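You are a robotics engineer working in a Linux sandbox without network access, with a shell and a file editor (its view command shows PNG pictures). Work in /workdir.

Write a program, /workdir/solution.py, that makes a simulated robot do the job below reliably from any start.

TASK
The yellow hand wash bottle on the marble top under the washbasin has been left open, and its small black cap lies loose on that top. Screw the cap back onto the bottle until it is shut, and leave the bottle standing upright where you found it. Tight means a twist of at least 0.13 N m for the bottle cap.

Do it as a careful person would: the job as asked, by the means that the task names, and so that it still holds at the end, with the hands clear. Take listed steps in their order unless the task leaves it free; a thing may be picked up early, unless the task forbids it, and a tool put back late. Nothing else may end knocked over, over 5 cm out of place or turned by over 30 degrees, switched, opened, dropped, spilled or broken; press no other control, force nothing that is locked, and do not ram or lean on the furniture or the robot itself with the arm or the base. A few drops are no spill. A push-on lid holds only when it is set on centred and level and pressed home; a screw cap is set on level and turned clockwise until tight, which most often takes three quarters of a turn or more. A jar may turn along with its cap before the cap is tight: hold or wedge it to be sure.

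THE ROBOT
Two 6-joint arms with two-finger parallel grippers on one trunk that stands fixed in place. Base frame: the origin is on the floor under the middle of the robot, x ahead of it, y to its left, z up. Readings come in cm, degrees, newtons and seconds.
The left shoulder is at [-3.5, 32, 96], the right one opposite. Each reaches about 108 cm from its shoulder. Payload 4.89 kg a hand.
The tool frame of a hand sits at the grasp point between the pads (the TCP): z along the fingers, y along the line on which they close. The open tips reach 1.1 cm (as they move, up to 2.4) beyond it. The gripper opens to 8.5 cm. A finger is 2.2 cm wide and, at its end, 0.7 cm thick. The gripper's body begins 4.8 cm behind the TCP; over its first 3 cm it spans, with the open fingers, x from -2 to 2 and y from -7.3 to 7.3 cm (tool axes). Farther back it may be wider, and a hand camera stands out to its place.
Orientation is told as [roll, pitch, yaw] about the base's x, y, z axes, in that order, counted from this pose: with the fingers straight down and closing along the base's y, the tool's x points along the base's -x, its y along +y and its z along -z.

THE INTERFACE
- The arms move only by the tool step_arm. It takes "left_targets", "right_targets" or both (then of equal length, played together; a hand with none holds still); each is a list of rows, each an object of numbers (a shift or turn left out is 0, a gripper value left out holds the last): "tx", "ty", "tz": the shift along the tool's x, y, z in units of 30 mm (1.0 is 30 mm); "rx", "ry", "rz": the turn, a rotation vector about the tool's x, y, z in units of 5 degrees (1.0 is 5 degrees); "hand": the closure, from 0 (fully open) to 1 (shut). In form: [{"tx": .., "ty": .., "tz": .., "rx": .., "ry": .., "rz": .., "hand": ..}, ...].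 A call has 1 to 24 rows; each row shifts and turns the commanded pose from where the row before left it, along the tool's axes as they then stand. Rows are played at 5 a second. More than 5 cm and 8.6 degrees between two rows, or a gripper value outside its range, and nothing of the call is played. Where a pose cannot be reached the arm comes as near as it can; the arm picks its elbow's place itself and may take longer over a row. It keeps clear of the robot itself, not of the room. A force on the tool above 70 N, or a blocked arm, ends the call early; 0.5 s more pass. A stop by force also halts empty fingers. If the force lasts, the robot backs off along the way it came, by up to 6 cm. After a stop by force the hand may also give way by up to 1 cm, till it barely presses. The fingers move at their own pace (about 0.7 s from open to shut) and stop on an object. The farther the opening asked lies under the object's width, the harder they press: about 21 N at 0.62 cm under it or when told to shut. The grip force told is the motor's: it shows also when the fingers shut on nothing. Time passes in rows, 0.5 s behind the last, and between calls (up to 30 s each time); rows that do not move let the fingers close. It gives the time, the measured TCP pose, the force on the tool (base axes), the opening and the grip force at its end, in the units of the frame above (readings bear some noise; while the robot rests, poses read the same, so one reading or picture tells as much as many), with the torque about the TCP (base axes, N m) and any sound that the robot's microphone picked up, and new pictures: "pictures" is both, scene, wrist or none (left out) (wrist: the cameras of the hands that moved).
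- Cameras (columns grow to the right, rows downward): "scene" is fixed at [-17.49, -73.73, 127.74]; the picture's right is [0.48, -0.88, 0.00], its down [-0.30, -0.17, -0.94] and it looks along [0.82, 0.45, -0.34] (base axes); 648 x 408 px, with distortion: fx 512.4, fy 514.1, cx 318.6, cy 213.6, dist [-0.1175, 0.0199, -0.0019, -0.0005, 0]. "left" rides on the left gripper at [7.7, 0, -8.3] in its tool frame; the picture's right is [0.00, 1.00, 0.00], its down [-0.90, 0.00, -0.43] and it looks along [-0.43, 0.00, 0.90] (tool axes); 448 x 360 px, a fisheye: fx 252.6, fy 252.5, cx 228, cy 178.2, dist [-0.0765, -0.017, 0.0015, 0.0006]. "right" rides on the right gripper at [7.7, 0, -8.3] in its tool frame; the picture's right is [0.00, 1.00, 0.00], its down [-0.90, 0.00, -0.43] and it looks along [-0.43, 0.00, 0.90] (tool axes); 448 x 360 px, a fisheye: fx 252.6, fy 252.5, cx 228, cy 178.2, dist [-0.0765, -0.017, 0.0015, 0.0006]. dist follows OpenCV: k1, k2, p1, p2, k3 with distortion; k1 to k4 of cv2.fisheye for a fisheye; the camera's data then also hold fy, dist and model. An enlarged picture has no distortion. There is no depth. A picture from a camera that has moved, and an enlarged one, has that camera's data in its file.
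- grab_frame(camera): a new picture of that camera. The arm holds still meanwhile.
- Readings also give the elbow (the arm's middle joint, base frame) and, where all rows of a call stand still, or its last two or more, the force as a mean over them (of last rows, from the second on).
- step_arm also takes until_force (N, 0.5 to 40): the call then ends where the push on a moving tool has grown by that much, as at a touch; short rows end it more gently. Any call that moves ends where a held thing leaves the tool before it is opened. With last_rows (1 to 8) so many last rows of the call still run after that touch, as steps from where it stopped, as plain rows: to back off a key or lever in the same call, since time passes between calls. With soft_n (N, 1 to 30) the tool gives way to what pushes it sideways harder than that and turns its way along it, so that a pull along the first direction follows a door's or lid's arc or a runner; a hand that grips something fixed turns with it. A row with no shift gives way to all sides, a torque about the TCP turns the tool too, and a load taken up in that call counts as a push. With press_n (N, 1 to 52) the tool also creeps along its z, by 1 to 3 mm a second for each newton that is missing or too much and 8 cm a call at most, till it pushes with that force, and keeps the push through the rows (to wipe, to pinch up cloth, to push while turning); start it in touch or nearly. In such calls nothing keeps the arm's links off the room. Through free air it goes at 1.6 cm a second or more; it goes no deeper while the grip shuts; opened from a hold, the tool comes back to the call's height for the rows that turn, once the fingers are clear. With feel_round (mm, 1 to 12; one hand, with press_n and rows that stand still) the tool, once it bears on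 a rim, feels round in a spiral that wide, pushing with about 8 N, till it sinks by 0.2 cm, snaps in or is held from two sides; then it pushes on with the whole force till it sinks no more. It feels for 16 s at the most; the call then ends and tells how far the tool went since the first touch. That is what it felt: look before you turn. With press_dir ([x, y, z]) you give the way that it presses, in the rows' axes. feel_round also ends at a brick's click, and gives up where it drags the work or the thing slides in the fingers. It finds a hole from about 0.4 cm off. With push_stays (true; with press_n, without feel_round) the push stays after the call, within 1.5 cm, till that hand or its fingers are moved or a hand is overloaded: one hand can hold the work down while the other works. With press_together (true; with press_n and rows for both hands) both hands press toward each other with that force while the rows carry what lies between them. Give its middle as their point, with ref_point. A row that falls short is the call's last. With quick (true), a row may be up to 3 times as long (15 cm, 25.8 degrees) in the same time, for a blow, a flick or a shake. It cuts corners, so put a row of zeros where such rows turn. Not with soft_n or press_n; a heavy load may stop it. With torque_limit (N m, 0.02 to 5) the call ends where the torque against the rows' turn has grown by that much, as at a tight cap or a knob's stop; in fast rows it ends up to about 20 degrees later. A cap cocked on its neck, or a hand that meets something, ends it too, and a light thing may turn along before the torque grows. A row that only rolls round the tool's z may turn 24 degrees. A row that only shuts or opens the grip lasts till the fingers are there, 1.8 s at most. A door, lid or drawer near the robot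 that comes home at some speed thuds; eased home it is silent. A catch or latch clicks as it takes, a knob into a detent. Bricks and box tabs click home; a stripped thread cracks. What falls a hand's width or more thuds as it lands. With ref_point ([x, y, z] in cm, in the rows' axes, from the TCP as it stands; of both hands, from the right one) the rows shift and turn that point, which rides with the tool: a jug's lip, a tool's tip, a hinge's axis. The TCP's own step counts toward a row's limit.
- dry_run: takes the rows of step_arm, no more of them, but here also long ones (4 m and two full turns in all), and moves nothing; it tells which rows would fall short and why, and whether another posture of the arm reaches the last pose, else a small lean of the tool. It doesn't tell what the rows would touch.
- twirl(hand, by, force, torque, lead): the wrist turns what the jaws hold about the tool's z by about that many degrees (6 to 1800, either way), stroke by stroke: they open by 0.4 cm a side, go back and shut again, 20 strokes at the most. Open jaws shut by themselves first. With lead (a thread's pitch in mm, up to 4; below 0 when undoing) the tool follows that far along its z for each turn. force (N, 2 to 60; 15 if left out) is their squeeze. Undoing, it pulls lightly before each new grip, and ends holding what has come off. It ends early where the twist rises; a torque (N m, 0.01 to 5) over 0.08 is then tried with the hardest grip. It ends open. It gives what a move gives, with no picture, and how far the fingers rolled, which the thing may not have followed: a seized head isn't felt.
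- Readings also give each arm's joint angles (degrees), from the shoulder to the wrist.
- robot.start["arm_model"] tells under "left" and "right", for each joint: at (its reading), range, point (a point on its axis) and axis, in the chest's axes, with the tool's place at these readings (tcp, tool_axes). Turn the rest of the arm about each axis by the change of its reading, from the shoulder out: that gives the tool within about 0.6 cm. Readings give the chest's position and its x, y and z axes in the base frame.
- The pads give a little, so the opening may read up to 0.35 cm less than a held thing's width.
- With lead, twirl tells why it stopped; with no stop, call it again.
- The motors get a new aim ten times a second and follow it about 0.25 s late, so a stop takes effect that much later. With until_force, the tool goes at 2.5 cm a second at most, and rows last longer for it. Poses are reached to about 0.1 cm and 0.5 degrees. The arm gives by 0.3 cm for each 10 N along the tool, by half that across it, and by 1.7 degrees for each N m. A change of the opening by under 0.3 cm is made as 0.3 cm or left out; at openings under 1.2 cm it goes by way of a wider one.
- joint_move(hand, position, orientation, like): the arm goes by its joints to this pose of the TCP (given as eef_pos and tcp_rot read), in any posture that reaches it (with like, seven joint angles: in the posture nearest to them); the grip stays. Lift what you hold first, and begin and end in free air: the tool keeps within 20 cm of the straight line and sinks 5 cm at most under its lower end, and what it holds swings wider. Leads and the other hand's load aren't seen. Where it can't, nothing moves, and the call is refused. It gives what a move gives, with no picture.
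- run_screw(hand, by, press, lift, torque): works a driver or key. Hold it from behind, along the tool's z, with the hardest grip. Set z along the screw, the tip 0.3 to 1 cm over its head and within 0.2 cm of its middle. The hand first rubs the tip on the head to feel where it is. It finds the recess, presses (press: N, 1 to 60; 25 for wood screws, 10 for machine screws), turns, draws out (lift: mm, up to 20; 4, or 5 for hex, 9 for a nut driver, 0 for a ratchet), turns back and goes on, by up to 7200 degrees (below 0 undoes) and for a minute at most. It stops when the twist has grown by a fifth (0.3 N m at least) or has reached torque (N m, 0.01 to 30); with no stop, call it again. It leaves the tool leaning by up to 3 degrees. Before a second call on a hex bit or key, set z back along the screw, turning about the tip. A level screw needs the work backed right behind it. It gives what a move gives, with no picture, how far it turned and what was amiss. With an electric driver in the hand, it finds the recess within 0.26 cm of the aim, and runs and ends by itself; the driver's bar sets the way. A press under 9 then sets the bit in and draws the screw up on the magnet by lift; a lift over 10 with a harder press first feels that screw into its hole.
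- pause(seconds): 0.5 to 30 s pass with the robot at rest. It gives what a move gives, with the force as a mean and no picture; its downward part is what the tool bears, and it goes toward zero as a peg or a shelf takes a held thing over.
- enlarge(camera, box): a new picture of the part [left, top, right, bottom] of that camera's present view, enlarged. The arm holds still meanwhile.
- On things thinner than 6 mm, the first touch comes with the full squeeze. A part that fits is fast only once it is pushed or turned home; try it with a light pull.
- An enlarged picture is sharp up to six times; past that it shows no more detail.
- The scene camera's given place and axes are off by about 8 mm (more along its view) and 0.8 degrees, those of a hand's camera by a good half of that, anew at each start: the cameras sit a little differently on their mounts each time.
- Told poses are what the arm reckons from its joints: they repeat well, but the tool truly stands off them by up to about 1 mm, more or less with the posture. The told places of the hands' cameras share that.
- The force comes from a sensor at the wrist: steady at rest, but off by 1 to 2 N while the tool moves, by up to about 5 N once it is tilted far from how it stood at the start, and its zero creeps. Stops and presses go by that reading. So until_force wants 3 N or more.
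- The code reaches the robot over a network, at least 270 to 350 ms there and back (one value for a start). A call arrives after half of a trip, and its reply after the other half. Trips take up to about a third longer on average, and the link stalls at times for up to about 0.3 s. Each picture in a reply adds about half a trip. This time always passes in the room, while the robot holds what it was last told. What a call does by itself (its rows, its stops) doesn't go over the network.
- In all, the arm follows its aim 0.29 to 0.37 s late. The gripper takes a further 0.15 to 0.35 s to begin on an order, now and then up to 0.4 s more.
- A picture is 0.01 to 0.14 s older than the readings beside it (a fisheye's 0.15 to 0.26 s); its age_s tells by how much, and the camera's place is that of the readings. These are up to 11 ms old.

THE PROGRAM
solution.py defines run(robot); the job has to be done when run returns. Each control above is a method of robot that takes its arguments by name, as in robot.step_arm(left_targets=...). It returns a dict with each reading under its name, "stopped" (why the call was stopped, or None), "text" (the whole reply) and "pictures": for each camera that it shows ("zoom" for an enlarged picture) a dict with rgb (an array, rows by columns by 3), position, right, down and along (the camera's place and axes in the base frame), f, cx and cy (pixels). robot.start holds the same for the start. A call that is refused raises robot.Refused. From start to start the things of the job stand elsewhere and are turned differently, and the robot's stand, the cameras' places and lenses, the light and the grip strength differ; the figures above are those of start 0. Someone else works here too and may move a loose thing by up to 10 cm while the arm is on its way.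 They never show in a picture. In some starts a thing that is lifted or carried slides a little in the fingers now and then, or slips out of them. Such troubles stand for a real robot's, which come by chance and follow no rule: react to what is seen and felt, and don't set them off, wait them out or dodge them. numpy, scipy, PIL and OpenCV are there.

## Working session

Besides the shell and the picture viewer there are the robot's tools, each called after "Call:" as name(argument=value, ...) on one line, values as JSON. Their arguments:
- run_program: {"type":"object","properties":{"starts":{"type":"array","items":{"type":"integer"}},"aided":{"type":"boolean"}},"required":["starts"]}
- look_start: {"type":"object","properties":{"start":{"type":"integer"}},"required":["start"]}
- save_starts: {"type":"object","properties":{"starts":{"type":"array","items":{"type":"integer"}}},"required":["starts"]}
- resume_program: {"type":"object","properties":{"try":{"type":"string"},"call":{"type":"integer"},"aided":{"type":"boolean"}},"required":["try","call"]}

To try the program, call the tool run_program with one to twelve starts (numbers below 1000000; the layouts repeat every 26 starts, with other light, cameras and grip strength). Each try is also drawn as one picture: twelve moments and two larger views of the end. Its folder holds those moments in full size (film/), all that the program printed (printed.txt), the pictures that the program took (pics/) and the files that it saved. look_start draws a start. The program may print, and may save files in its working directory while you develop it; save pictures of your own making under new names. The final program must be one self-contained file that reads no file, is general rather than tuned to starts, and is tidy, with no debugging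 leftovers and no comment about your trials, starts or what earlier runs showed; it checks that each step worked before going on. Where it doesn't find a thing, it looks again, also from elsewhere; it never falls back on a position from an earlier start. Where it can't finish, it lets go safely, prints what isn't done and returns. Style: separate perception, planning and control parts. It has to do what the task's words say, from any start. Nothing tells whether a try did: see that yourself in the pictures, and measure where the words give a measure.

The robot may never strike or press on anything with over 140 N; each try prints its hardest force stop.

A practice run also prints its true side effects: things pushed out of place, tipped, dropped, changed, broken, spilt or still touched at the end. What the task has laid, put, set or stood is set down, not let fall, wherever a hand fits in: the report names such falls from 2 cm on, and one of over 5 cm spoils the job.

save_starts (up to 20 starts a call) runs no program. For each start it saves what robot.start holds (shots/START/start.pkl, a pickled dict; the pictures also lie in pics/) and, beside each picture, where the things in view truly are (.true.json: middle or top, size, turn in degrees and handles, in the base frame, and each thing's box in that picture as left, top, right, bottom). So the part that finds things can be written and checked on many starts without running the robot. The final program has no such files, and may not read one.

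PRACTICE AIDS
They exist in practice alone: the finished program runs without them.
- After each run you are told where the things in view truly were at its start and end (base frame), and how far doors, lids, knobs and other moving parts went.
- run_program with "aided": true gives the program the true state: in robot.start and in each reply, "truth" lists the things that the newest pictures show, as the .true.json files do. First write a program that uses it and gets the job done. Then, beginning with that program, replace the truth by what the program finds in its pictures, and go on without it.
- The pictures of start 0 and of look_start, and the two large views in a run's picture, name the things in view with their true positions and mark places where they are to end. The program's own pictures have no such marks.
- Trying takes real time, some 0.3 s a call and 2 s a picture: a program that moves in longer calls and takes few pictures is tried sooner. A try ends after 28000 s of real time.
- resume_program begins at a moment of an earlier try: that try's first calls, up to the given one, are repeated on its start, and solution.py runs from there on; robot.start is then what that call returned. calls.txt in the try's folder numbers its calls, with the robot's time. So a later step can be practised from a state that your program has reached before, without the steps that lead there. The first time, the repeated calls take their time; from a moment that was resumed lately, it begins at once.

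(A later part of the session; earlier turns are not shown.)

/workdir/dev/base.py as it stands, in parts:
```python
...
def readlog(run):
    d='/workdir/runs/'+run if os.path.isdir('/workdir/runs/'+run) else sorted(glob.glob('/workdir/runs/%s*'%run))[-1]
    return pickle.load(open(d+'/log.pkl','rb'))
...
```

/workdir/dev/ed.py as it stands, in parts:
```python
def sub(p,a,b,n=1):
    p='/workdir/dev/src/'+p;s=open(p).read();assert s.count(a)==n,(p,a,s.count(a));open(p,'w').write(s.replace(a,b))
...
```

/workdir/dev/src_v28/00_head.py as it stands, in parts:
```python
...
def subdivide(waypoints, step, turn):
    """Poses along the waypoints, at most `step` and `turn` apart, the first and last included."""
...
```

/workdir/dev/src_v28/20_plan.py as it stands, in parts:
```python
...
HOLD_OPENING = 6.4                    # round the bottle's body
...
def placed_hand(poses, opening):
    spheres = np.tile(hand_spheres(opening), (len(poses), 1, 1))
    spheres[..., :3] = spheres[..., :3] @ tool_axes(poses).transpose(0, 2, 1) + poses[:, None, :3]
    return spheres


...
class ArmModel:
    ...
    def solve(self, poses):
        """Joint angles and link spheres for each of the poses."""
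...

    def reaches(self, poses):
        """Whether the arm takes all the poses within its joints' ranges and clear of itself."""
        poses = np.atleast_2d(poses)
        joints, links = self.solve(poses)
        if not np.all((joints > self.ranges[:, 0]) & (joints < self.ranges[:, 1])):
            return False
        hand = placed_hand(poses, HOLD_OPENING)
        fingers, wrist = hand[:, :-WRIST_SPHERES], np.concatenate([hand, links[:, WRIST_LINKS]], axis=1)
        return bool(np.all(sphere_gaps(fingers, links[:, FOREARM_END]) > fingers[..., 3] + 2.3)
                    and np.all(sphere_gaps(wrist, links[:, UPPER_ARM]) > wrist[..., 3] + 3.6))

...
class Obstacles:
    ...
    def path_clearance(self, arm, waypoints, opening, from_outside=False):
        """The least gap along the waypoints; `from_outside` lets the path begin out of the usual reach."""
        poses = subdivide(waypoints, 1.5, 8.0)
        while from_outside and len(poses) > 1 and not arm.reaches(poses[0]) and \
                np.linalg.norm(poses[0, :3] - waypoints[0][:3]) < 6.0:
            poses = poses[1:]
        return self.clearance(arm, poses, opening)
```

```bash
cd /workdir; sed -n 1,270p dev/src/40_job* 
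```

```text
# ======================================================================================
# The job
# ======================================================================================

TIGHT_TORQUE = 0.17                   # accepted as tight, with room for the sensor's error
AIMED_TORQUE = 0.2
FIRST_TURN = 180.0                    # from here on the thread carries the bottle
LEAST_TURN = 240.0                    # a cap that is tight sooner sits cocked on its thread
CAP_WIDTHS = (2.2, 2.7)
NECK_OR_CAP_WIDTHS = (1.6, 2.8)
BODY_WIDTHS = (4.3, 5.1)
LOADED_SPEED = 6.0


class Job:
    """The steps of the job, and what is known about the washstand, the bottle and the cap."""

    def __init__(self, robot):
        self.robot = robot
        self.hands = {side: Hand(robot, side) for side in ("left", "right")}
        self.capper = self.holder = None
        self.stand = self.bottle = self.cap = self.home = None
        self.cap_is_on = False
        self.turned = 0.0

    def do(self):
        undone = []
        if not self.persist(self.close_bottle, attempts=10):
            undone.append("the cap is not tight" if self.cap_is_on else "the cap is not on the bottle")
        if self.home is not None and not self.persist(self.put_bottle_back, attempts=6):
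            undone.append("the bottle was not seen standing upright at its place")
        if self.stand is not None and not self.persist(self.clear_hands, attempts=2):
            undone.append("the hands are not drawn back")
        print(f"Not done: {'; '.join(undone)}." if undone else "The bottle is shut and stands at its place.")

    def persist(self, step, attempts):
        """Tries a step until it works; each try goes on from where things then stand."""
        for attempt in range(attempts):
            try:
                step(look_again=attempt > 0)
                return True
            except (Setback, self.robot.Refused) as setback:
                print(f"Setback: {setback}.")
                if isinstance(setback, Impasse):
                    break
        return False

    def close_bottle(self, look_again):
        if self.stand is None:
            self.survey()
        if look_again or self.bottle is None or self.cap is None:
            self.search(*([BOTTLE] if self.cap_is_on else [BOTTLE, CAP]))
        if not self.cap_is_on:
            if look_again:
                self.right_cap()
            self.put_cap_on()
        self.tighten()

    def put_bottle_back(self, look_again):
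        if look_again:
            self.search(BOTTLE)
        self.park(self.holder)
        self.carry_bottle(eased_spot(self.stand, self.home))

    def clear_hands(self, look_again):
        for hand in self.hands.values():
            if look_again:
                hand.back_off(max(hand.opening, PINCH_OPENING), 4.0)
            self.park(hand)

    # ---------------------------------------- looking

    def masked(self, view):
        view.mask_spheres(np.vstack([hand.spheres() for hand in self.hands.values()]))
        return view

    def survey(self):
        """Finds the washstand and roughly the things on it, and brings the hands out into free air."""
        views = [self.masked(View(picture)) for picture in self.robot.start["pictures"].values()]
        turns = [0.0, 60.0, -120.0, 60.0]
        while (stand := find_washstand(views)) is None:
            if not turns:
                raise Impasse("the washstand is not to be seen")
            turn = turns.pop(0)
            for hand in self.hands.values():
                hand.feel(shifted(hand.aim, (min(40.0 - hand.aim[0], -1.0), 0.0, 0.0)), speed=2.4)
                hand.move(shifted(hand.aim, turn=turn))
            views += [self.masked(hand.picture()) for hand in self.hands.values()]
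        self.stand, self.bottle, self.cap = stand, find_thing(views, stand, BOTTLE), find_thing(views, stand, CAP)
        for hand in self.hands.values():
            hand.move(plan_way_out(hand.model, stand, hand.aim), speed=6.0)

    def search(self, *shapes):
        """Looks at the top from one lookout after another until these things have been seen."""
        missing = set(shapes)
        for pose in survey_poses(self.stand):
            able = [hand for hand in self.hands.values()
                    if Obstacles(self.stand).clearance(hand.model, pose[None], hand.opening) > 1.5]
            if able:
                hand = min(able, key=lambda hand: np.linalg.norm(hand.aim[:3] - pose[:3]))
                self.park(self.other(hand))
                self.travel(hand, pose)
                view = self.masked(hand.picture())
                missing -= self.glance(view)
                if CAP in missing and (spot := spot_fallen_cap(view, self.stand)) is not None:
                    self.cap, missing = spot, missing - {CAP}
            if not missing:
                return
        raise Impasse(f"the {missing.pop().name} is not to be seen on the top")

    def glance(self, view):
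        """Brings the places of bottle and cap up to date from a view; tells which of them it shows."""
        bottle = locate(view, self.stand, BOTTLE, self.bottle)
        cap = None if self.cap_is_on else locate(view, self.stand, CAP, self.cap)
        self.bottle = self.bottle if bottle is None else bottle
        self.cap = self.cap if cap is None else cap
        return {shape for shape, place in ((BOTTLE, bottle), (CAP, cap)) if place is not None}

    def look_at(self, *shapes):
        """Takes the capper's camera to where it has these things in plain view, and finds them."""
        hand = self.capper
        things = [(shape, self.bottle if shape is BOTTLE else self.cap) for shape in shapes]
        pose = plan_view(hand.model, hand.camera, self.stand, things)
        if pose is None:
            raise Setback("there is no place to look from")
        hand.set_opening(PINCH_OPENING)
        self.travel(hand, pose)
        view = self.masked(hand.picture())
        for shape in set(shapes) - self.glance(view):
            raise Setback(f"the {shape.name} is no longer where it was")
        return view

    def check_bottle(self):
        if not is_still_there(self.masked(self.capper.picture()), self.stand, BOTTLE, self.bottle):
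            raise Setback("the bottle is no longer where it was")

    # ---------------------------------------- getting about

    def other(self, hand):
        return next(other for other in self.hands.values() if other is not hand)

    def travel(self, hand, goal, margin=2.0, **pace):
        if np.abs(goal - hand.aim).max() < 0.01:
            return
        obstacles = Obstacles(self.stand, self.bottle, self.cap, self.other(hand).spheres())
        route = plan_route(hand.model, obstacles, hand.aim, goal, hand.opening, margin)
        if route is None:
            raise Setback(f"there is no free way for the {hand.side} hand")
        hand.move(*route, **pace)

    def park(self, hand):
        pose = plan_parking(hand.model, self.other(hand).model, self.stand)
        if pose is None:
            raise Setback(f"there is no place to park the {hand.side} hand")
        self.travel(hand, pose)

    # ---------------------------------------- taking the cap

    def plan(self, cap):
        arms = {side: hand.model for side, hand in self.hands.items()}
        return plan_work(arms, self.stand, self.bottle, cap, self.capper and self.capper.side)

    def hands_for_cap(self):
        """Both hands: first the capper or, while there is none, the one whose shoulder is nearer to the cap."""
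        return sorted(self.hands.values(),
                      key=lambda hand: (hand is not self.capper, np.linalg.norm(hand.model.base[:2] - self.cap)))

    def give_cap_to(self, hand):
        """Makes this hand the capper and takes the other out of its way."""
        self.capper, self.holder = hand, self.other(hand)
        self.park(self.holder)

    def put_cap_on(self):
        """Brings the bottle within reach if it is not, takes the cap and sets it on the neck."""
        for _ in range(8):
            plan = self.plan(self.cap)
            self.give_cap_to(self.hands_for_cap()[0] if plan is None else self.hands[plan.capper])
            if not self.capper.cap_sightings:
                self.calibrate_from_above()
            elif plan is None:
                break
            elif plan.capping_spot is not self.bottle:
                self.carry_bottle(plan.capping_spot)
            elif not self.capper.is_calibrated:
                self.calibrate_close_by()
            else:
                return self.fetch_and_set_cap()
        raise Setback("no way was found to bring cap and bottle together")

    def sight_cap(self, height, yaw):
        """Sights the cap from straight above; None if it does not show clearly."""
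        hand = self.capper
        self.travel(hand, make_pose([*self.cap, height], yaw))
        view = hand.close_up(CAP, at_height(self.cap, TOP_Z), 0.7 if hand.cap_sightings else 1.8)
        return sight_lying_cap(view, self.stand, self.cap)

    def calibrate(self, height, yaws):
        """Finds how the capper's camera sits on its mount, by sighting the cap from several sides."""
        hand = self.capper
        fresh = [sighting for yaw in yaws if (sighting := self.sight_cap(height, yaw))]
        if len(fresh) < 2:
            raise Setback("the cap is no longer where it was")
        cap, mount, misfit = fit_mount(hand.cap_sightings + fresh)
        if misfit > 0.04:
            hand.restart_calibration()
            raise Setback("the cap moved while it was looked at")
        self.cap, hand.mount, hand.cap_sightings = cap, mount, hand.cap_sightings + fresh

    def calibrate_from_above(self):
        self.look_at(BOTTLE, CAP)
        self.calibrate(NECK_LOOK_Z, self.capper.model.bearing(self.cap) + np.array([-120.0, 0.0, 120.0]))
        self.stand = fit_washstand([self.look_at(BOTTLE, CAP)], self.stand, (10.0, 6.0, 4.0))[0]

    def calibrate_close_by(self):
        self.calibrate(CAP_LOOK_Z, self.cap_yaws())
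        self.capper.is_calibrated = True

    def cap_yaws(self):
        """The least, the best and the greatest yaw at which the fingers get down to the cap."""
        self.look_at(BOTTLE, CAP)
        yaws = plan_cap_grip(self.capper.model, Obstacles(self.stand, self.bottle), self.cap)
        if yaws is None:
            raise Setback("the fingers cannot get at the cap")
        return yaws

    def fetch_and_set_cap(self):
        neck = self.measure_neck()
        least, best, greatest = self.cap_yaws()
        if np.linalg.norm(self.bottle - neck) > 1.0:
            raise Setback("the bottle is no longer where it was")
        self.bottle = neck
        for yaw in (best, least, greatest):
            if sighting := self.sight_cap(CAP_LOOK_Z, yaw):
                break
        else:
            raise Setback("the cap is no longer where it was")
        self.cap = sighting.foot[:2]
        try:
            self.pick_cap(yaw)
            self.set_cap_on()
        finally:
            if not self.cap_is_on:
                self.lay_cap_down(sighting.foot[:2])

    def pick_cap(self, yaw):
        """Takes the cap from above and checks how it sits in the fingers."""
        hand = self.capper
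        hand.move(make_pose([*self.cap, CAP_GRIP_Z + 1.8], yaw), speed=4.0)
        if hand.feel(raised(hand.aim, -1.8), speed=1.5):
            raise Setback("the fingers met something on the way down to the cap")
        hand.grip(*CAP_WIDTHS, gently=True)
        self.cap = None
        hand.move(raised(hand.aim, 1.5), speed=2.0)
        self.held_cap()

    def lay_cap_down(self, near):
        """Puts the cap back on the top, if the capper still has it, and lets go."""
        hand = self.capper
        if CAP_WIDTHS[0] < hand.opening < CAP_WIDTHS[1]:
            for spot in [*cap_spots(self.stand, self.bottle, near)[:1], near]:
                yaws = plan_cap_grip(hand.model, Obstacles(self.stand, self.bottle), spot)
                if yaws is not None:
                    self.lower_cap(make_pose([*spot, CAP_GRIP_Z], yaws[1]))
                    self.cap = spot
                    break
            else:
                raise Impasse("there is no place to lay the cap down")
        hand.back_off(PINCH_OPENING, 3.0)

    def lower_cap(self, pose):
```

```bash
cd /workdir; sed -n 271,530p dev/src/40_job* 
```

```text
        """Takes the held cap to a pose on the top, feeling for the top over the last bit."""
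        for hand in self.hands.values():
            hand.restart_calibration()
        self.travel(self.capper, raised(pose, 2.5), margin=0.9, speed=LOADED_SPEED)
        self.capper.move(raised(pose, 0.8), speed=3.0)
        if not self.capper.feel(raised(pose, -1.0), force=3.0):
            raise Setback("the cap did not meet the top")

    # ---------------------------------------- righting a fallen cap

    def right_cap(self):
        """Moves and turns the cap, if need be, until it stands lid up where it can be taken from above."""
        laid_axis = np.zeros(3)
        for _ in range(6):
            axis = self.inspect_cap()
            if axis[2] > 0.5 and self.plan(self.cap) is not None:
                return
            if axis[:2] @ laid_axis[:2] < 0.0:
                axis = -axis
            for spot in cap_spots(self.stand, self.bottle, self.cap):
                move = plan_cap_move(self.capper.model, Obstacles(self.stand, self.bottle), self.cap, axis, spot)
                if move is not None and self.plan(spot) is not None:
                    break
            else:
                raise Impasse("the cap lies where it cannot be brought to the bottle")
            take, lay, laid_axis = move
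            self.shift_cap(take, lay)
            self.cap = spot
        raise Setback("the cap does not come to stand upright")

    def inspect_cap(self):
        """Looks at the cap from high up and from close by, brings its place up to date and tells its axis."""
        for hand in self.hands_for_cap():
            if poses := plan_cap_looks(hand.model, Obstacles(self.stand, self.bottle), self.cap):
                break
        else:
            raise Impasse("the cap lies where it cannot be looked at")
        self.give_cap_to(hand)
        hand.set_opening(PINCH_OPENING)
        views = []
        for pose in poses:
            self.travel(hand, pose)
            views.append(hand.close_up(CAP, at_height(self.cap, TOP_Z), 2.2))
        found = examine_cap(views, self.cap)
        if found is None:
            raise Setback("the cap is no longer where it was")
        self.cap, axis = found
        return axis

    def shift_cap(self, take, lay):
        """Takes the cap in one pose and lays it down in another."""
        hand = self.capper
        self.travel(hand, advanced(take, -3.5))
        try:
            if hand.feel(take, speed=1.5):
                raise Setback("the fingers met something on the way to the cap")
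            hand.grip(CAP_WIDTHS[0], 3.0, gently=True)
            self.cap = None
            hand.move(raised(hand.aim, 2.5), speed=3.0)
            self.lower_cap(lay)
        finally:
            hand.back_off(PINCH_OPENING, 3.5)

    # ---------------------------------------- setting the cap on

    def measure_neck(self):
        """Finds the bottle's axis to a fraction of a mm, looking down its flanks from three sides."""
        hand = self.capper
        self.look_at(BOTTLE)
        if not can_screw_at(hand.model, self.stand, self.bottle, least=0.3):
            raise Setback("the bottle stands where the cap cannot be turned")
        views = []
        for yaw in bottle_viewing_yaws(hand.model, self.stand, self.bottle):
            self.travel(hand, make_pose([*self.bottle, NECK_LOOK_Z], yaw))
            views.append(hand.close_up(BOTTLE, at_height(self.bottle, TOP_Z), 0.7))
        axis = measure_bottle(views, self.bottle)
        if axis is None:
            raise Setback("the bottle's neck could not be measured")
        self.bottle = axis
        self.home = axis if self.home is None else self.home
        return axis

    def held_cap(self):
        """From the TCP to the foot of the cap, as the capper's camera now shows it between the fingers."""
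        hand = self.capper
        view = hand.close_up(CAP, hand.pose[:3] - CAP_BELOW_TCP * UP, 1.0)
        offset = measure_held_cap(view, self.stand) if hand.opening > CAP_WIDTHS[0] else None
        if offset is None or abs(offset[0]) > 0.8 or abs(offset[2] - CAP_BELOW_TCP) > 0.8:
            raise Setback("the cap has slipped in the fingers")
        return view.tool @ offset

    def set_cap_on(self):
        """Lowers the cap onto the neck, trying again a little aside until it drops over it."""
        hand = self.capper
        yaw = min(bottle_viewing_yaws(hand.model, self.stand, self.bottle), key=lambda yaw: abs(yaw - hand.aim[5]))
        self.travel(hand, make_pose([*self.bottle, NECK_LOOK_Z], yaw), speed=LOADED_SPEED)
        self.check_bottle()
        offset, misses = self.held_cap(), []
        for _ in range(20):
            hand.settle(make_pose(at_height(self.bottle + next_try(misses, yaw), NECK_TOP_Z + 0.5) - offset, yaw))
            if not hand.feel(raised(hand.aim, -0.5 - CAP_DROP - 0.7)):
                raise Setback("the cap did not meet the neck")
            offset = self.held_cap()
            foot = hand.pose[:3] + offset
            if foot[2] < NECK_TOP_Z - 0.6 * CAP_DROP:
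                self.bottle, self.cap_is_on, self.turned = foot[:2], True, 0.0
                return
            misses.append(foot[:2] - self.bottle)
            hand.move(raised(hand.aim, 0.6), speed=3.0)
        raise Setback("the cap did not drop over the neck")

    # ---------------------------------------- tightening

    def tighten(self):
        """Takes the bottle to where the holder can grip it, if it cannot here, and screws the cap tight."""
        capper, holder = self.capper, self.holder
        if not CAP_WIDTHS[0] < capper.opening < CAP_WIDTHS[1]:
            self.return_to_bottle()
        try:
            spot = plan_holding_spot(holder.model, capper.model, self.stand, self.bottle)
            if spot is None:
                raise Setback("there is no place where both hands can work on the bottle")
            self.grip_cap_afresh()
            if spot is not self.bottle:
                self.start_thread()
                self.haul(plan_track(self.stand, self.bottle, spot))
                self.grip_cap_afresh()
            self.screw_home()
        finally:
            capper.back_off(PINCH_OPENING, 3.0)

    def return_to_bottle(self):
        """Brings the capper back over the capped bottle after it has had to let go."""
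        capper = self.capper
        self.park(self.holder)
        if not can_screw_at(capper.model, self.stand, self.bottle, STAYING_GAP):
            spot = plan_holding_spot(self.holder.model, capper.model, self.stand, self.bottle)
            if spot is None:
                raise Setback("there is no place where both hands can work on the bottle")
            self.carry_bottle(spot)
        self.measure_neck()

    def grip_cap_afresh(self):
        """Grips the cap on the bottle from above, centred, at the right height and with room to turn it."""
        hand = self.capper
        yaw = hand.model.bearing(self.bottle) + FIRST_TURN / 2
        height = NECK_TOP_Z - CAP_DROP - THREAD_PITCH * min(self.turned / 360.0, 1.0) + CAP_BELOW_TCP
        hand.set_opening(PINCH_OPENING)
        hand.move(make_pose([*self.bottle, hand.aim[2]], yaw))
        if hand.feel(make_pose([*self.bottle, height], yaw), speed=2.0):
            raise Setback("the fingers met something on the way down to the cap")
        hand.settle(hand.aim)
        hand.set_opening(0.0)
        if not CAP_WIDTHS[0] < hand.opening < CAP_WIDTHS[1]:
            self.cap_is_on = False
            raise Setback("the cap is not on the bottle")

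    def start_thread(self):
        """Gives the cap its first turn, if it has not had it, pressing it onto the thread."""
        hand = self.capper
        turn = FIRST_TURN - self.turned
        if turn > 0:
            end = shifted(hand.aim, -UP * THREAD_PITCH * turn / 360.0, -turn)
            if hand.play(subdivide([hand.aim, end], 1.0, 8.0)[1:], press_n=9.0):
                raise Setback("the cap jammed as it was turned")
            self.turned += turn
            hand.move(raised(hand.aim, 0.2), speed=1.0)

    def screw_home(self):
        """Holds the bottle with the other hand and turns the cap until it is tight."""
        capper, holder = self.capper, self.holder
        hold = plan_hold(holder.model, capper.model, self.stand, self.bottle, least=0.3)
        if hold is None:
            raise Setback("the bottle cannot be held where it stands")
        holder.set_opening(HOLD_OPENING)
        self.travel(holder, advanced(hold, -7.0))
        try:
            if holder.feel(hold, force=6.0, speed=2.4):
                raise Setback("the holding hand met something on its way in")
            holder.grip(*BODY_WIDTHS)
            self.start_thread()
            self.turned += capper.twirl(450.0, AIMED_TORQUE)
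            if self.turned < LEAST_TURN:
                self.turned = max(self.turned + capper.twirl(-self.turned - 30.0, 2 * AIMED_TORQUE), 0.0)
                raise Setback("the cap jammed before it was home, and was undone")
            torque = self.final_twist()
            if torque < TIGHT_TORQUE:
                raise Setback(f"the cap takes only {torque:.2f} N m")
        finally:
            capper.set_opening(PINCH_OPENING)
            holder.back_off(HOLD_OPENING, 7.0)

    def final_twist(self):
        """Turns the cap on degree by degree and tells the greatest twist that it stood at rest."""
        hand = self.capper
        free, torques = hand.twist(), []
        hand.grip(*CAP_WIDTHS)
        while len(torques) < 15 and max(torques, default=0.0) < AIMED_TORQUE:
            hand.play([shifted(hand.aim, turn=-1.0)])
            torques.append(hand.twist() - free)
        return max(torques)

    # ---------------------------------------- moving the bottle

    def carry_bottle(self, goal):
        """Takes the bottle by its top to another place, until it is seen standing there."""
        hand = self.capper
        for _ in range(3):
            self.look_at(BOTTLE)
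            if np.linalg.norm(self.bottle - goal) < 1.0:
                return
            track = plan_track(self.stand, self.bottle, goal, self.cap)
            grip = None if track is None else plan_carry(hand.model, Obstacles(self.stand, cap=self.cap), track)
            if grip is None:
                raise Setback("the bottle cannot be carried from where it stands")
            self.travel(hand, advanced(grip, -4.0))
            self.check_bottle()
            self.home = self.bottle if self.home is None else self.home
            try:
                if hand.feel(grip, speed=2.4):
                    raise Setback("the fingers met something on the way to the bottle")
                hand.grip(*NECK_OR_CAP_WIDTHS)
                self.haul(track)
            finally:
                hand.back_off(PINCH_OPENING, 4.0)
        raise Setback("the bottle does not stay where it is put")

    def haul(self, track):
        """Lifts the gripped bottle a little, takes it along the track and sets it down."""
        hand = self.capper
        start = hand.aim
        poses = [shifted(start, at_height(xy - track[0], CARRY_LIFT)) for xy in track]
        for way in (poses, poses[::-1]):
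            try:
                hand.move(way[0], speed=2.0)
                hanging = hand.reading("wrist_force")[2]
                for first in range(1, len(way), 2):
                    hand.move(*way[first:first + 2], speed=LOADED_SPEED)
                    if hand.reading("wrist_force")[2] > hanging + 1.6:
                        raise Setback("the bottle slid down in the fingers")
            finally:
                self.bottle = track[0] + (hand.pose - start)[:2]
                is_held = hand.opening > NECK_OR_CAP_WIDTHS[0]
                is_down = not is_held or hand.feel(raised(hand.aim, -CARRY_LIFT - 1.0), force=3.0)
            if is_down and way is poses:
                return
        raise Setback("the bottle found nothing to stand on and was taken back")


def run(robot):
    Job(robot).do()
```

```bash
cd /workdir; ls runs | tail -8; sed -n 100,116p runs/029_start141/calls.txt | cut -c1-260; grep -n -i "setback" runs/029_start141/printed.txt; awk 'length>120' dev/src/*.py | wc -l
```

```text
028_start117
028_start130
028_start136
028_start137
028_start143
029_start131
029_start141
029_start162
100 209.4 s step_arm
101 211.7 s step_arm
102 213.8 s step_arm
103 217.8 s step_arm
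104 219.4 s step_arm
105 222.0 s step_arm
106 223.7 s step_arm
107 225.2 s step_arm
108 226.9 s step_arm
109 228.1 s step_arm
110 232.8 s step_arm
111 234.2 s pause
112 234.5 s grab_frame
113 238.7 s step_arm
114 240.0 s pause
115 240.4 s enlarge
116 242.8 s step_arm
18:Setback: tossed.
26:Setback: the left hand did not arrive (it fell short).
0
```

```bash
cd /workdir; cat dev/calls.py; python dev/calls.py 029_start141 left 100 114 2>&1 | cut -c1-240
```

```text
exec(open('/workdir/dev/base.py').read())
log=readlog(sys.argv[1]);side=sys.argv[2];a,b=int(sys.argv[3]),int(sys.argv[4])
for i,(name,k,who,r) in enumerate(log):
    if a<=i<=b and 'left_tcp_rot' in r:
        t={('cap' if 'cap' in x['name'] else 'bot'):(x['centre'],x['yaw'],x['tilt']) for x in r.get('truth') or [] if 'bottle' in x['name']}
        w=[x for x in who.split('<') if x not in('step','play','rest')]
        print(i,r['time_s'],'<'.join(w[:2]),r[side+'_eef_pos'],r[side+'_tcp_rot'],'F',r[side+'_wrist_force'],r.get(side+'_mean force',''),'T',r[side+'_torque'],r[side+'_gripper_width'],r[side+'_finger_force'],t.get('cap'),t.get('bot'),(r['stopped'] or '')[:30])
100 209.4 feel<shift_cap [56.27, 6.29, 79.39] [-0.2, -30.0, -68.6] F [-1.0, -0.7, -0.8]  T [0.0, -0.17, 0.07] 3.84 0.1 ([56.7, 5.3, 77.3], 87.0, 180) ([68.0, 5.6, 85.0], -127.0, 0) 
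101 211.7 set_opening<grip [56.26, 6.3, 79.39] [-0.2, -30.0, -68.6] F [-0.5, -1.1, -1.3] [-0.92, -0.92, -0.81] T [0.02, -0.13, 0.06] 2.39 16.3 ([56.7, 5.2, 77.3], 86.0, 179) ([68.0, 5.6, 85.0], -127.0, 0) 
102 213.8 move<shift_cap [56.25, 6.29, 81.83] [-0.2, -30.0, -68.6] F [-0.8, -0.6, -1.5]  T [-0.03, -0.17, 0.04] 2.39 15.8 ([56.6, 5.4, 80.0], 86.0, 179) ([68.0, 5.6, 85.0], -127.0, 0) 
103 217.8 move<travel [59.93, 3.41, 81.36] [0.1, 60.3, -67.9] F [-0.5, 0.0, 0.4]  T [-0.1, 0.01, -0.09] 2.39 15.8 ([59.2, 5.2, 80.4], 24.0, 91) ([68.0, 5.6, 85.0], -127.0, 0) 
104 219.4 move<lower_cap [59.94, 3.42, 79.7] [0.1, 60.2, -67.9] F [-0.2, 0.1, -0.1]  T [-0.06, 0.06, -0.07] 2.39 16.4 ([59.2, 5.2, 78.7], 24.0, 91) ([68.0, 5.6, 85.0], -127.0, 0) 
105 222.0 feel<lower_cap [59.94, 3.46, 78.78] [0.1, 60.3, -68.0] F [-0.4, 0.2, 1.1]  T [-0.08, 0.05, -0.06] 2.39 15.6 ([59.2, 5.2, 77.8], 24.0, 91) ([68.0, 5.6, 85.0], -127.0, 0) stopped in row 9 (left hand): 
106 223.7 set_opening<back_off [59.94, 3.46, 78.78] [0.0, 60.3, -68.0] F [-0.7, 0.1, -0.1] [-0.32, -0.01, 0.08] T [-0.05, 0.03, -0.09] 3.84 0.1 ([59.0, 5.1, 77.8], 22.0, 90) ([68.0, 5.6, 85.0], -127.0, 0) 
107 225.2 move<back_off [61.13, 0.68, 80.51] [0.1, 60.2, -67.9] F [-0.3, 0.0, 0.0]  T [-0.04, 0.06, -0.09] 3.84 0.1 ([59.0, 5.1, 77.8], 22.0, 90) ([68.0, 5.6, 85.0], -127.0, 0) 
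108 226.9 move<travel [61.36, -0.11, 81.02] [-0.2, 59.8, -68.2] F [-0.2, 0.1, 0.0]  T [-0.07, 0.06, -0.06] 3.84 0.0 ([59.0, 5.1, 77.8], 22.0, 90) ([68.0, 5.6, 85.0], -127.0, 0) 
109 228.1 move<travel [61.34, 0.0, 81.04] [0.8, 59.7, -66.8] F [-0.4, 0.1, 0.0]  T [-0.04, 0.06, -0.1] 3.84 0.0 ([59.0, 5.1, 77.8], 22.0, 90) ([68.0, 5.6, 85.0], -127.0, 0) 
110 232.8 move<travel [61.13, 1.17, 108.04] [0.2, -15.0, -0.3] F [0.2, 0.9, -1.8]  T [-0.13, -0.07, -0.08] 3.84 0.1 ([59.0, 5.1, 77.8], 22.0, 90) ([68.0, 5.6, 85.0], -127.0, 0) 
111 234.2 picture<search [61.14, 1.17, 108.02] [0.3, -15.0, -0.3] F [-0.4, 0.2, -1.5] [0.02, 0.61, -1.44] T [-0.04, -0.14, -0.05] 3.84 0.1 ([59.0, 5.1, 77.8], 22.0, 90) ([68.0, 5.6, 85.0], -127.0, 0) 
113 238.7 move<travel [59.47, 5.02, 97.11] [0.0, -0.2, 50.5] F [-0.5, -0.3, -0.3]  T [0.04, -0.09, 0.01] 3.84 0.1 ([59.0, 5.1, 77.8], 22.0, 90) ([68.0, 5.6, 85.0], -127.0, 0) 
114 240.0 close_up<inspect_cap [59.47, 5.02, 97.14] [0.0, -0.2, 50.4] F [-0.5, -0.4, -0.1] [-0.45, -0.16, -0.2] T [0.06, -0.08, 0.01] 3.84 0.1 ([59.0, 5.1, 77.8], 22.0, 90) ([68.0, 5.6, 85.0], -127.0, 0) 
```

```bash
cd /workdir; cat > /tmp/q.py <<'E'
exec(open('/workdir/dev/base.py').read())
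log=readlog('029_start141')
for i in (107,108,109,110):
    name,k,who,r=log[i]
    print(i,name,who,len(k.get('left_targets',[])))
    print(np.round([[row.get(x,0) for x in ('tx','ty','tz','rx','ry','rz')] for row in k['left_targets']],2))
    print(r['text'][:900] if 'text' in r else r.keys())
    print(r.get('left_joint angles'))
E
python /tmp/q.py; cat runs/029_start141/printed.txt | cut -c1-200 | head -50
```

```text
107 step_arm step<play<move<back_off<shift_cap<g<right_cap<close_bottle 3
[[-0.   -0.   -0.39  0.    0.    0.  ]
 [ 0.   -0.   -0.39  0.    0.    0.  ]
 [-0.   -0.   -0.39  0.    0.    0.  ]]
time_s: 225.2
left_eef_pos: [61.13, 0.68, 80.51]
left_tcp_rot: [0.1, 60.2, -67.9]
left_wrist_force: [-0.3, 0.0, 0.0]
left_torque: [-0.04, 0.06, -0.09]
left_gripper_width: 3.84
left_finger_force: 0.1
left_joint angles: [35.2, 79.3, 0.0, 15.2, 38.8, 118.1, -17.8]
left_elbow: [39.71, 17.41, 103.91]
right_eef_pos: [45.95, -41.99, 112.97]
right_tcp_rot: [0.0, 0.0, 0.0]
right_wrist_force: [0.4, -0.2, 0.2]
right_torque: [0.04, 0.07, 0.01]
right_gripper_width: 8.53
right_finger_force: 0.0
right_joint angles: [-19.6, -15.8, 0.0, 105.4, 89.6, 90.0, -19.6]
right_elbow: [-4.7, -37.5, 136.91]
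left joints allow a turn about the tool's z of: [150.0, -190.0]
chest position: [-0.01, -0.01, 96.0]
chest axes: [[1.0, 0.0, 0.0], [0.0, 1.0, 0.0], [0.0, 0.0, 1.0]]
[35.2, 79.3, 0.0, 15.2, 38.8, 118.1, -17.8]
108 step_arm step<play<move<travel<inspect_cap<right_cap<close_bottle<persist 24
[[ 0.   -0.   -0.83  0.    0.    0.  ]
 [ 0.   -0.   -0.83  0.    0.    0.  ]
 [ 0.23 -0.    0.02  0.02 -0.5  -0.98]
 [ 0.23  0.02  0.01  0.06 -0.5  -0.98]
 [ 0.23  0.04 -0.    0.11 -0.49 -0.98]
 [ 0.23  0.06 -0.01  0.15 -0.48 -0.98]
 [ 0.22  0.08 -0.02  0.19 -0.46 -0.98]
 [ 0.21  0.1  -0.04  0.23 -0.45 -0.98]
 [ 0.2   0.11 -0.05  0.26 -0.43 -0.98]
 [ 0.19  0.13 -0.06  0.3  -0.4  -0.98]
 [ 0.18  0.14 -0.07  0.33 -0.37 -0.98]
 [ 0.16  0.15 -0.08  0.36 -0.34 -0.98]
 [ 0.14  0.17 -0.08  0.39 -0.31 -0.98]
 [ 0.13  0.17 -0.09  0.42 -0.28 -0.98]
 [ 0.11  0.18 -0.1   0.44 -0.24 -0.98]
 [ 0.09  0.19 -0.11  0.46 -0.2  -0.98]
 [ 0.07  0.19 -0.12  0.47 -0.16 -0.98]
 [ 0.06  0.19 -0.13  0.48 -0.12 -0.98]
 [ 0.04  0.19 -0.14  0.49 -0.08 -0.98]
 [ 0.02  0.18 -0.15  0.5  -0.04 -0.98]
 [ 0.01  0.18 -0.15  0.5   0.   -0.98]
 [-0.01  0.17 -0.16  0.5   0.05 -0.98]
 [-0.02  0.16 -0.17  0.49  0.09 -0.98]
 [-0.03  0.15 -0.18  0.48  0.13 -0.98]]
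time_s: 226.9
left_eef_pos: [61.36, -0.11, 81.02]
left_tcp_rot: [-0.2, 59.8, -68.2]
left_wrist_force: [-0.2, 0.1, 0.0]
left_torque: [-0.07, 0.06, -0.06]
left_gripper_width: 3.84
left_finger_force: 0.0
left_joint angles: [35.5, 84.6, 0.0, 3.3, 32.6, 117.6, -17.9]
left_elbow: [40.0, 16.89, 100.0]
left hand out of reach, approached as far as the arm can: row 1 (row 1: joint 3 at its end (1 is at the shoulder); short by 1.6 cm and 0.0 degrees)
right_eef_pos: [45.94, -41.98, 112.97]
right_tcp_rot: [0.0, 0.0, 0.0]
right_wrist_force: [0.4, -0.6, 0.1]
right_torque: [0.1, 0.07, 0.01]
right_gripper_width: 8.53
right_finger_force: 0.0
right_joint angles: [-19.6, -15.8, 0.0, 105.4, 89.6, 90.0, -19.6]
right_elbow: [-4.7, -37.5, 136.91]
left joints allow a turn about the tool's z of: [150.0, -190.0]
chest position: [-0.01, -0.01, 96.0]
chest axes: [[1.0, 0.0, 0.0], [0.0, 1.0, 0.0], [0.0, 0.0, 1.0]]
[35.5, 84.6, 0.0, 3.3, 32.6, 117.6, -17.9]
109 step_arm step<play<move<travel<inspect_cap<right_cap<close_bottle<persist 2
[[-0.04  0.14 -0.18  0.47  0.17 -0.98]
 [-0.05  0.13 -0.19  0.45  0.21 -0.98]]
time_s: 228.1
left_eef_pos: [61.34, 0.0, 81.04]
left_tcp_rot: [0.8, 59.7, -66.8]
left_wrist_force: [-0.4, 0.1, 0.0]
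left_torque: [-0.04, 0.06, -0.1]
left_gripper_width: 3.84
left_finger_force: 0.0
left_joint angles: [35.4, 83.4, 0.0, 5.8, 33.9, 117.5, -17.3]
left_elbow: [40.01, 17.0, 100.88]
left hand out of reach, approached as far as the arm can: row 1 (row 1: joint 3 at its end (1 is at the shoulder); short by 0.7 cm and 5.0 degrees)
right_eef_pos: [45.94, -41.98, 112.98]
right_tcp_rot: [0.0, 0.0, 0.0]
right_wrist_force: [0.5, -0.5, 0.1]
right_torque: [0.09, 0.08, 0.0]
right_gripper_width: 8.53
right_finger_force: 0.0
right_joint angles: [-19.6, -15.8, 0.0, 105.4, 89.6, 90.0, -19.6]
right_elbow: [-4.7, -37.5, 136.91]
left joints allow a turn about the tool's z of: [150.0, -190.0]
chest position: [-0.01, -0.01, 96.0]
chest axes: [[1.0, 0.0, 0.0], [0.0, 1.0, 0.0], [0.0, 0.0, 1.0]]
[35.4, 83.4, 0.0, 5.8, 33.9, 117.5, -17.3]
110 step_arm step<play<move<travel<search<close_bottle<persist<do 18
[[ 0.44  0.01 -0.23 -0.1  -0.73 -0.82]
 [ 0.42  0.04 -0.26 -0.05 -0.74 -0.82]
 [ 0.4   0.07 -0.29 -0.01 -0.74 -0.82]
 [ 0.38  0.1  -0.31  0.04 -0.74 -0.82]
 [ 0.35  0.13 -0.33  0.09 -0.73 -0.82]
 [ 0.32  0.15 -0.36  0.13 -0.73 -0.82]
 [ 0.28  0.17 -0.38  0.18 -0.72 -0.82]
 [ 0.25  0.18 -0.4   0.22 -0.7  -0.82]
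 [ 0.21  0.19 -0.41  0.27 -0.69 -0.82]
 [ 0.17  0.19 -0.43  0.31 -0.67 -0.82]
 [ 0.13  0.19 -0.44  0.35 -0.65 -0.83]
 [ 0.09  0.18 -0.46  0.39 -0.63 -0.83]
 [ 0.05  0.17 -0.47  0.43 -0.6  -0.83]
 [ 0.02  0.16 -0.47  0.47 -0.57 -0.83]
 [-0.02  0.14 -0.48  0.5  -0.54 -0.83]
 [-0.05  0.12 -0.48  0.53 -0.51 -0.83]
 [-0.08  0.09 -0.49  0.56 -0.47 -0.83]
 [-0.11  0.06 -0.49  0.59 -0.44 -0.83]]
time_s: 232.8
left_eef_pos: [61.13, 1.17, 108.04]
left_tcp_rot: [0.2, -15.0, -0.3]
left_wrist_force: [0.2, 0.9, -1.8]
left_torque: [-0.13, -0.07, -0.08]
left_gripper_width: 3.84
left_finger_force: 0.1
left_joint angles: [27.8, 19.2, 0.0, 81.1, 113.5, 97.0, 26.7]
left_elbow: [18.09, 34.9, 136.1]
right_eef_pos: [45.95, -41.98, 112.97]
right_tcp_rot: [0.0, 0.0, 0.0]
right_wrist_force: [-0.1, -0.3, 0.0]
right_torque: [0.06, -0.02, 0.01]
right_gripper_width: 8.53
right_finger_force: 0.1
right_joint angles: [-19.6, -15.8, 0.0, 105.4, 89.6, 90.0, -19.6]
right_elbow: [-4.7, -37.5, 136.91]
left joints allow a turn about the tool's z of: [200.0, -140.0]
chest position: [0.0, -0.01, 96.0]
chest axes: [[1.0, 0.0, -0.0001], [0.0, 1.0, 0.0], [0.0001, 0.0, 1.0]]
[27.8, 19.2, 0.0, 81.1, 113.5, 97.0, 26.7]
      TRUTH 1 2.9 tle [68.0, 5.6, 85.0] -127.0 0
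      TRUTH 1 2.9 cap [60.0, 5.0, 77.3] 0.0 0
  2 plan_work left [ -7.3 -18.5] [ -7.3 -18.5]
  17 fit_mount cap [60.    4.93] mount [ 0.23  0.26 -0.25 -0.13 -0.03 -0.05] 0.006
  31 fit_mount cap [60.    4.93] mount [ 0.12  0.36 -0.34  0.07  0.24 -0.09] 0.009
  43 measure_bottle [67.959  5.536] [68.   5.6]
  55 measure_held_cap [ 0.01 -0.04  2.63] z -15.31
TOSS to [-18.  -21.1]
      INHAND 63 128.8 cap [0.22 0.01 2.75 8.7 ] ['travel', 'lower_cap']
      TRUTH 66 134.1 cap [57.1, 3.4, 77.8] 36.0 90
  67 shift_cap lean 45.0 45.0 yaw -17.0
  73 examine_cap (array([57.071,  3.356]), array([-0.643,  0.766,  0.   ])) true [57.1  3.4 77.8 90. ]
TOSS to [-18.5 -19. ]
      INHAND 78 163.9 cap [-0.43 -0.03  2.59 17.9 ] ['travel', 'lower_cap']
      TRUTH 81 169.3 cap [56.7, 5.3, 77.3] 87.0 180
  82 shift_cap lean 45.0 45.0 yaw -19.0
  88 examine_cap (array([56.779,  5.245]), array([-0., -0., -1.])) true [ 56.7   5.3  77.3 180. ]
Setback: tossed.
  98 examine_cap (array([56.734,  5.211]), array([-0., -0., -1.])) true [ 56.7   5.3  77.3 180. ]
      INHAND 102 213.8 cap [ 0.09  0.01  2.06 17.9 ] ['shift_cap', 'g']
      INHAND 103 217.8 cap [ 0.12 -0.01  2.15  9.1 ] ['travel', 'lower_cap']
      TRUTH 106 223.7 cap [59.0, 5.1, 77.8] 22.0 90
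  107 shift_cap lean 30.0 60.0 yaw 1.0
      SAID 108 left hand out of reach, approached as far as the arm can: row 1 (row 1: joint 3 at its end (1 is at the shoulder); short by 1.6 cm and 0.0 degrees)
      SAID 109 left hand out of reach, approached as far as the arm can: row 1 (row 1: joint 3 at its end (1 is at the shoulder); short by 0.7 cm and 5.0 degrees)
Setback: the left hand did not arrive (it fell short).
  112 glance ['bottle'] [67.991  5.348] [59.207  5.385]
  118 examine_cap (array([58.956,  5.084]), array([-0.342,  0.94 ,  0.   ])) true [59.   5.1 77.8 90. ]
      INHAND 123 263.7 cap [-0.21  0.04  1.81  3.  ] ['travel', 'lower_cap']
      TRUTH 126 269.5 cap [59.1, 4.7, 77.3] -61.0 0
  127 shift_cap lean 0.0 60.0 yaw 2.0
  134 examine_cap (array([59.04 ,  4.551]), array([0., 0., 1.])) true [59.1  4.7 77.3  0. ]
  147 fit_mount cap [59.04  4.57] mount [ 0.16  0.25 -0.3  -0.18  0.1   0.01] 0.008
  162 fit_mount cap [59.04  4.57] mount [ 0.14  0.36 -0.31  0.05  0.16  0.01] 0.013
  174 measure_bottle [67.979  5.529] [68.   5.6]
  186 measure_held_cap [ 0.05 -0.04  2.66] z -15.30
  191 measure_held_cap [ 0.09 -0.08  2.63] z 1.08
  203 measure_held_cap [ 0.08 -0.07  2.64] z -0.90
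      TRUTH 219 478.0 tle [68.0, 5.7, 85.0] -128.0 0
      TRUTH 219 478.0 cap [68.0, 5.7, 93.0] -25.0 0
      STOP 219 the twist at the wrist rose to the torque asked for
  225 final_twist 0.22 turned 344 grips 26.4 26.4
The bottle is shut and stands at its place.
calls 235 time 511.1
```

```bash
cd /workdir; cp -r dev/src dev/src_v29; cat > /tmp/e.py <<'E'
exec(open('/workdir/dev/ed.py').read())
sub('20_plan.py','''    def reaches(self, poses):
        """Whether the arm takes all the poses within its joints' ranges and clear of itself."""
        poses = np.atleast_2d(poses)
        joints, links = self.solve(poses)
        if not np.all((joints > self.ranges[:, 0]) & (joints < self.ranges[:, 1])):
            return False
        hand = placed_hand(poses, HOLD_OPENING)
''','''    def overreach(self, poses):
        """For each of the poses, by how much the worst joint is out of its range; 0 where none is."""
        joints = self.solve(poses)[0]
        return np.abs(joints - np.clip(joints, *self.ranges.T)).max(axis=1)

    def reaches(self, poses):
        """Whether the arm takes all the poses within its joints' ranges and clear of itself."""
        poses = np.atleast_2d(poses)
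        if self.overreach(poses).any():
            return False
        hand, links = placed_hand(poses, HOLD_OPENING), self.solve(poses)[1]
''')
sub('20_plan.py','''        """The least gap along the waypoints; `from_outside` lets the path begin out of the usual reach."""
        poses = subdivide(waypoints, 1.5, 8.0)
        while from_outside and len(poses) > 1 and not arm.reaches(poses[0]) and \\
                np.linalg.norm(poses[0, :3] - waypoints[0][:3]) < 6.0:
            poses = poses[1:]
''','''        """The least gap along the waypoints; `from_outside` lets them lead back in from out of the usual reach."""
        poses = subdivide(waypoints, 1.5, 8.0)
        while from_outside and len(poses) > 1 and not arm.reaches(poses[0]):
            is_far = np.linalg.norm(poses[0, :3] - waypoints[0][:3]) > 6.0
            if is_far or np.diff(arm.overreach(poses[:2])) > 0.0:
                break
            poses = poses[1:]
''')
E
cat dev/ed.py; python /tmp/e.py; diff -r dev/src dev/src_v29; sed -n 1,200p dev/sim.py
```

```text
def sub(p,a,b,n=1):
    p='/workdir/dev/src/'+p;s=open(p).read();assert s.count(a)==n,(p,a,s.count(a));open(p,'w').write(s.replace(a,b))
def between(p,a,b,new):
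    p='/workdir/dev/src/'+p;s=open(p).read();i=s.index(a);j=s.index(b,i) if b else len(s);open(p,'w').write(s[:i]+new+s[j:])
diff -r dev/src/20_plan.py dev/src_v29/20_plan.py
117,121d116
<     def overreach(self, poses):
<         """For each of the poses, by how much the worst joint is out of its range; 0 where none is."""
<         joints = self.solve(poses)[0]
<         return np.abs(joints - np.clip(joints, *self.ranges.T)).max(axis=1)
< 
125c120,121
<         if self.overreach(poses).any():
---
>         joints, links = self.solve(poses)
>         if not np.all((joints > self.ranges[:, 0]) & (joints < self.ranges[:, 1])):
127c123
<         hand, links = placed_hand(poses, HOLD_OPENING), self.solve(poses)[1]
---
>         hand = placed_hand(poses, HOLD_OPENING)
162c158
<         """The least gap along the waypoints; `from_outside` lets them lead back in from out of the usual reach."""
---
>         """The least gap along the waypoints; `from_outside` lets the path begin out of the usual reach."""
164,167c160,161
<         while from_outside and len(poses) > 1 and not arm.reaches(poses[0]):
<             is_far = np.linalg.norm(poses[0, :3] - waypoints[0][:3]) > 6.0
<             if is_far or np.diff(arm.overreach(poses[:2])) > 0.0:
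<                 break
---
>         while from_outside and len(poses) > 1 and not arm.reaches(poses[0]) and \
>                 np.linalg.norm(poses[0, :3] - waypoints[0][:3]) < 6.0:
"""Planning test: the job with ideal perception and contact, on made-up layouts."""
exec(open('/workdir/dev/base.py').read()); exec(open('/workdir/dev/src/40_job.py').read())
from multiprocessing import Pool
import io,contextlib,types,traceback
np.set_printoptions(precision=1)
D0=load(1); W=types.SimpleNamespace()
def callers():
    fr=sys._getframe(1);n=[]
    while fr: n.append(fr.f_code.co_name);fr=fr.f_back
    return n
class Fake:
    class Refused(Exception): pass
    def __init__(s,starts):
        s.start=dict(D0); s.P={}; s.w={'left':8.5,'right':8.5}; s.gap=(9,''); s.n=0; s.arms={k:ArmModel(D0,k) for k in s.w}
        for k,p in starts.items(): s.P[k]=np.array([*p,0,0,0.]); 
        s.start.update(s.reply())
    def reply(s,stopped=None):
        r={'stopped':stopped,'pictures':{**D0['pictures'],'zoom':D0['pictures']['left']},'fingers rolled':170.}
        for k,p in s.P.items():
            r[k+'_eef_pos']=p[:3].copy(); r[k+'_tcp_rot']=Rotation.from_matrix(tool_axes(p)@FINGERS_DOWN).as_euler('xyz',degrees=True)
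            r[k+'_gripper_width']=s.w[k]; r[k+'_wrist_force']=[0,0,0]; r[k+'_torque']=[0,0,0]
        return r
    def pause(s,**k): return s.reply()
    def grab_frame(s,**k): return s.reply()
    def enlarge(s,**k): return s.reply()
    def twirl(s,**k): return s.reply()
    def step_arm(s,**k):
        side='left' if 'left_targets' in k else 'right'; c=callers(); s.n+=1; poses=[]; p0=s.P[side]
        for row in k[side+'_targets']:
            if 'hand' in row:
                w=8.5*(1-row['hand'])
                if w<2.3:
                    w=4.76 if 'screw_home' in c and side!=W.job.capper.side else 2.04 if 'carry_bottle' in c and not W.job.cap_is_on else 2.42
                s.w[side]=w; continue
            p=s.P[side];A=tool_axes(p)
            q=pose_from_axes(p[:3]+A@[3*row[x] for x in('tx','ty','tz')],A@Rotation.from_rotvec([5*row[x] for x in('rx','ry','rz')],degrees=True).as_matrix(),p[5])
            s.P[side]=q; poses.append(q)
        st=None
        if 'until_force' in k:
            back={'haul':1.0,'set_cap_on':0.7,'lower_cap':1.0}.get(c[c.index('feel')+1])
            if back and poses and k[side+'_targets'][-1] is not None:
                s.P[side]=raised(s.P[side],back); st='touch'; poses=[]
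        if 'haul' in c: W.bottle=W.bottle+(s.P[side]-p0)[:2]
        if poses:
            o='left' if side=='right' else 'right'; free='travel' in c
            ob=Obstacles(W.st,W.bottle if free else None,None,s.arms[o].spheres(s.P[o],s.w[o])[0] if free else None)
            g=ob.clearance(s.arms[side],np.array(poses),s.w[side])
            if g<s.gap[0] and 'survey' not in c and 'pick_cap' not in c: s.gap=(round(g,1),'<'.join(c[4:7]))
        return s.reply(st)
G=globals()
G['find_washstand']=lambda v:W.st
G['fit_washstand']=lambda v,st,r:(W.st,100)
G['find_thing']=lambda v,st,sh:(W.bottle+W.rng.normal(0,1,2) if sh is BOTTLE else W.cap+W.rng.normal(0,.5,2))
def _loc(v,st,sh,e):
    p=W.bottle if sh is BOTTLE else W.cap; W.share=min(W.share,share_in_view(v,st,sh,p)) if 'look_at' in callers() else W.share
    return p+W.rng.normal(0,.1,2) if share_in_view(v,st,sh,p)>0.4 else None
G['locate']=_loc; G['spot_fallen_cap']=lambda *a:None
G['is_still_there']=lambda *a:True
G['sight_lying_cap']=lambda *a:types.SimpleNamespace(foot=at_height(W.cap,TOP_Z))
G['fit_mount']=lambda s:(W.cap.copy(),np.zeros(6),0.)
G['measure_bottle']=lambda v,n:W.bottle.copy()
G['measure_held_cap']=lambda *a:np.array([0,0,2.6])
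G['examine_cap']=lambda *a:(W.cap.copy(),UP)
Job.final_twist=lambda s:0.22
Hand.picture=lambda s:s.camera.carried_to(s.pose)
Hand.close_up=lambda s,*a:View(D0['pictures']['left'],s.pose)
_sc=Job.shift_cap
def _shift(j,a,b): _sc(j,a,b); W.cap=(b[:3]+tool_axes(b)[:,2]*2.3)[:2]
Job.shift_cap=_shift
_hi=Hand.__init__
def _init(s,robot,side):
    _hi(s,robot,side); s.camera=View(D0['pictures'][side],np.array([*D0[side+'_eef_pos'],0,0,0.]))
Hand.__init__=_init
def one(seed):
    rng=W.rng=np.random.default_rng(seed)
    while True:
        yaw=rng.choice(YAWS); c=np.array([rng.integers(7,15)*5.,rng.integers(-2,6)*5.]) if yaw==0 else np.array([rng.integers(9,15)*5.,rng.integers(-3,3)*5.])
        st=Washstand(np.zeros(2),yaw); cap=st.to_base(c); st=W.st=Washstand(st.to_base(c+[15.56,19.34]),yaw)
        b=rng.uniform([-9,-21.5],[16.5,-15]); 
        if np.hypot(*b)<19.6: continue
        W.bottle=st.to_base(b); W.cap=cap
        if MOVED:
            W.cap=cap+rng.uniform(-8,8,2)
            if not st.has_room(W.cap,1.5,1.3) or np.linalg.norm(W.cap-W.bottle)<4: continue
        mid=(cap+W.bottle)/2
        starts={'left':[*(mid+rng.uniform([-17,18],[0,32])),rng.uniform(107,117)],'right':[*(mid+rng.uniform([-17,-32],[5,-15])),rng.uniform(107,117)]}
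        if yaw: starts={'left':[rng.uniform(38,56),rng.uniform(-8,-3),rng.uniform(107,117)],'right':[rng.uniform(32,54),rng.uniform(-61,-44),rng.uniform(107,117)]} if yaw<0 else {'right':[rng.uniform(38,56),-rng.uniform(-8,-3),rng.uniform(107,117)],'left':[rng.uniform(32,54),-rng.uniform(-61,-44),rng.uniform(107,117)]}
        R=Fake(starts)
        if all(Obstacles(st).clearance(R.arms[k],R.P[k][None],8.5)>-0.4 for k in starts): break
    home=W.bottle.copy(); W.share=1; out=io.StringIO(); t=time.time(); cap0=st.to_own(W.cap)
    with contextlib.redirect_stdout(out):
        try: W.job=Job(R); W.job.do()
        except Exception: traceback.print_exc(file=out)
    lines=out.getvalue().strip().split('\n')
    ok=len(lines)==1 and 'is shut' in lines[0] and R.gap[0]>0.25
    return '%s %d yaw %d c %s b %s cap %s %s gap %s share %.2f off %.1f n %d t %.0f %s'%('ok ' if ok else 'BAD' if 'is shut' not in lines[-1] else 'hm ',seed,yaw,c,b,cap0,W.job.capper and W.job.capper.side,R.gap,W.share,np.linalg.norm(W.bottle-home),R.n,time.time()-t,'' if ok else list(dict.fromkeys(lines))[-8:])
YAWS=[0,0,0,-45]; MOVED=False
if __name__=='__main__':
    exec(sys.argv[3] if len(sys.argv)>3 else '')
    for r in Pool(2).imap(one,range(int(sys.argv[1]),int(sys.argv[2]))): print(r,flush=True)
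```

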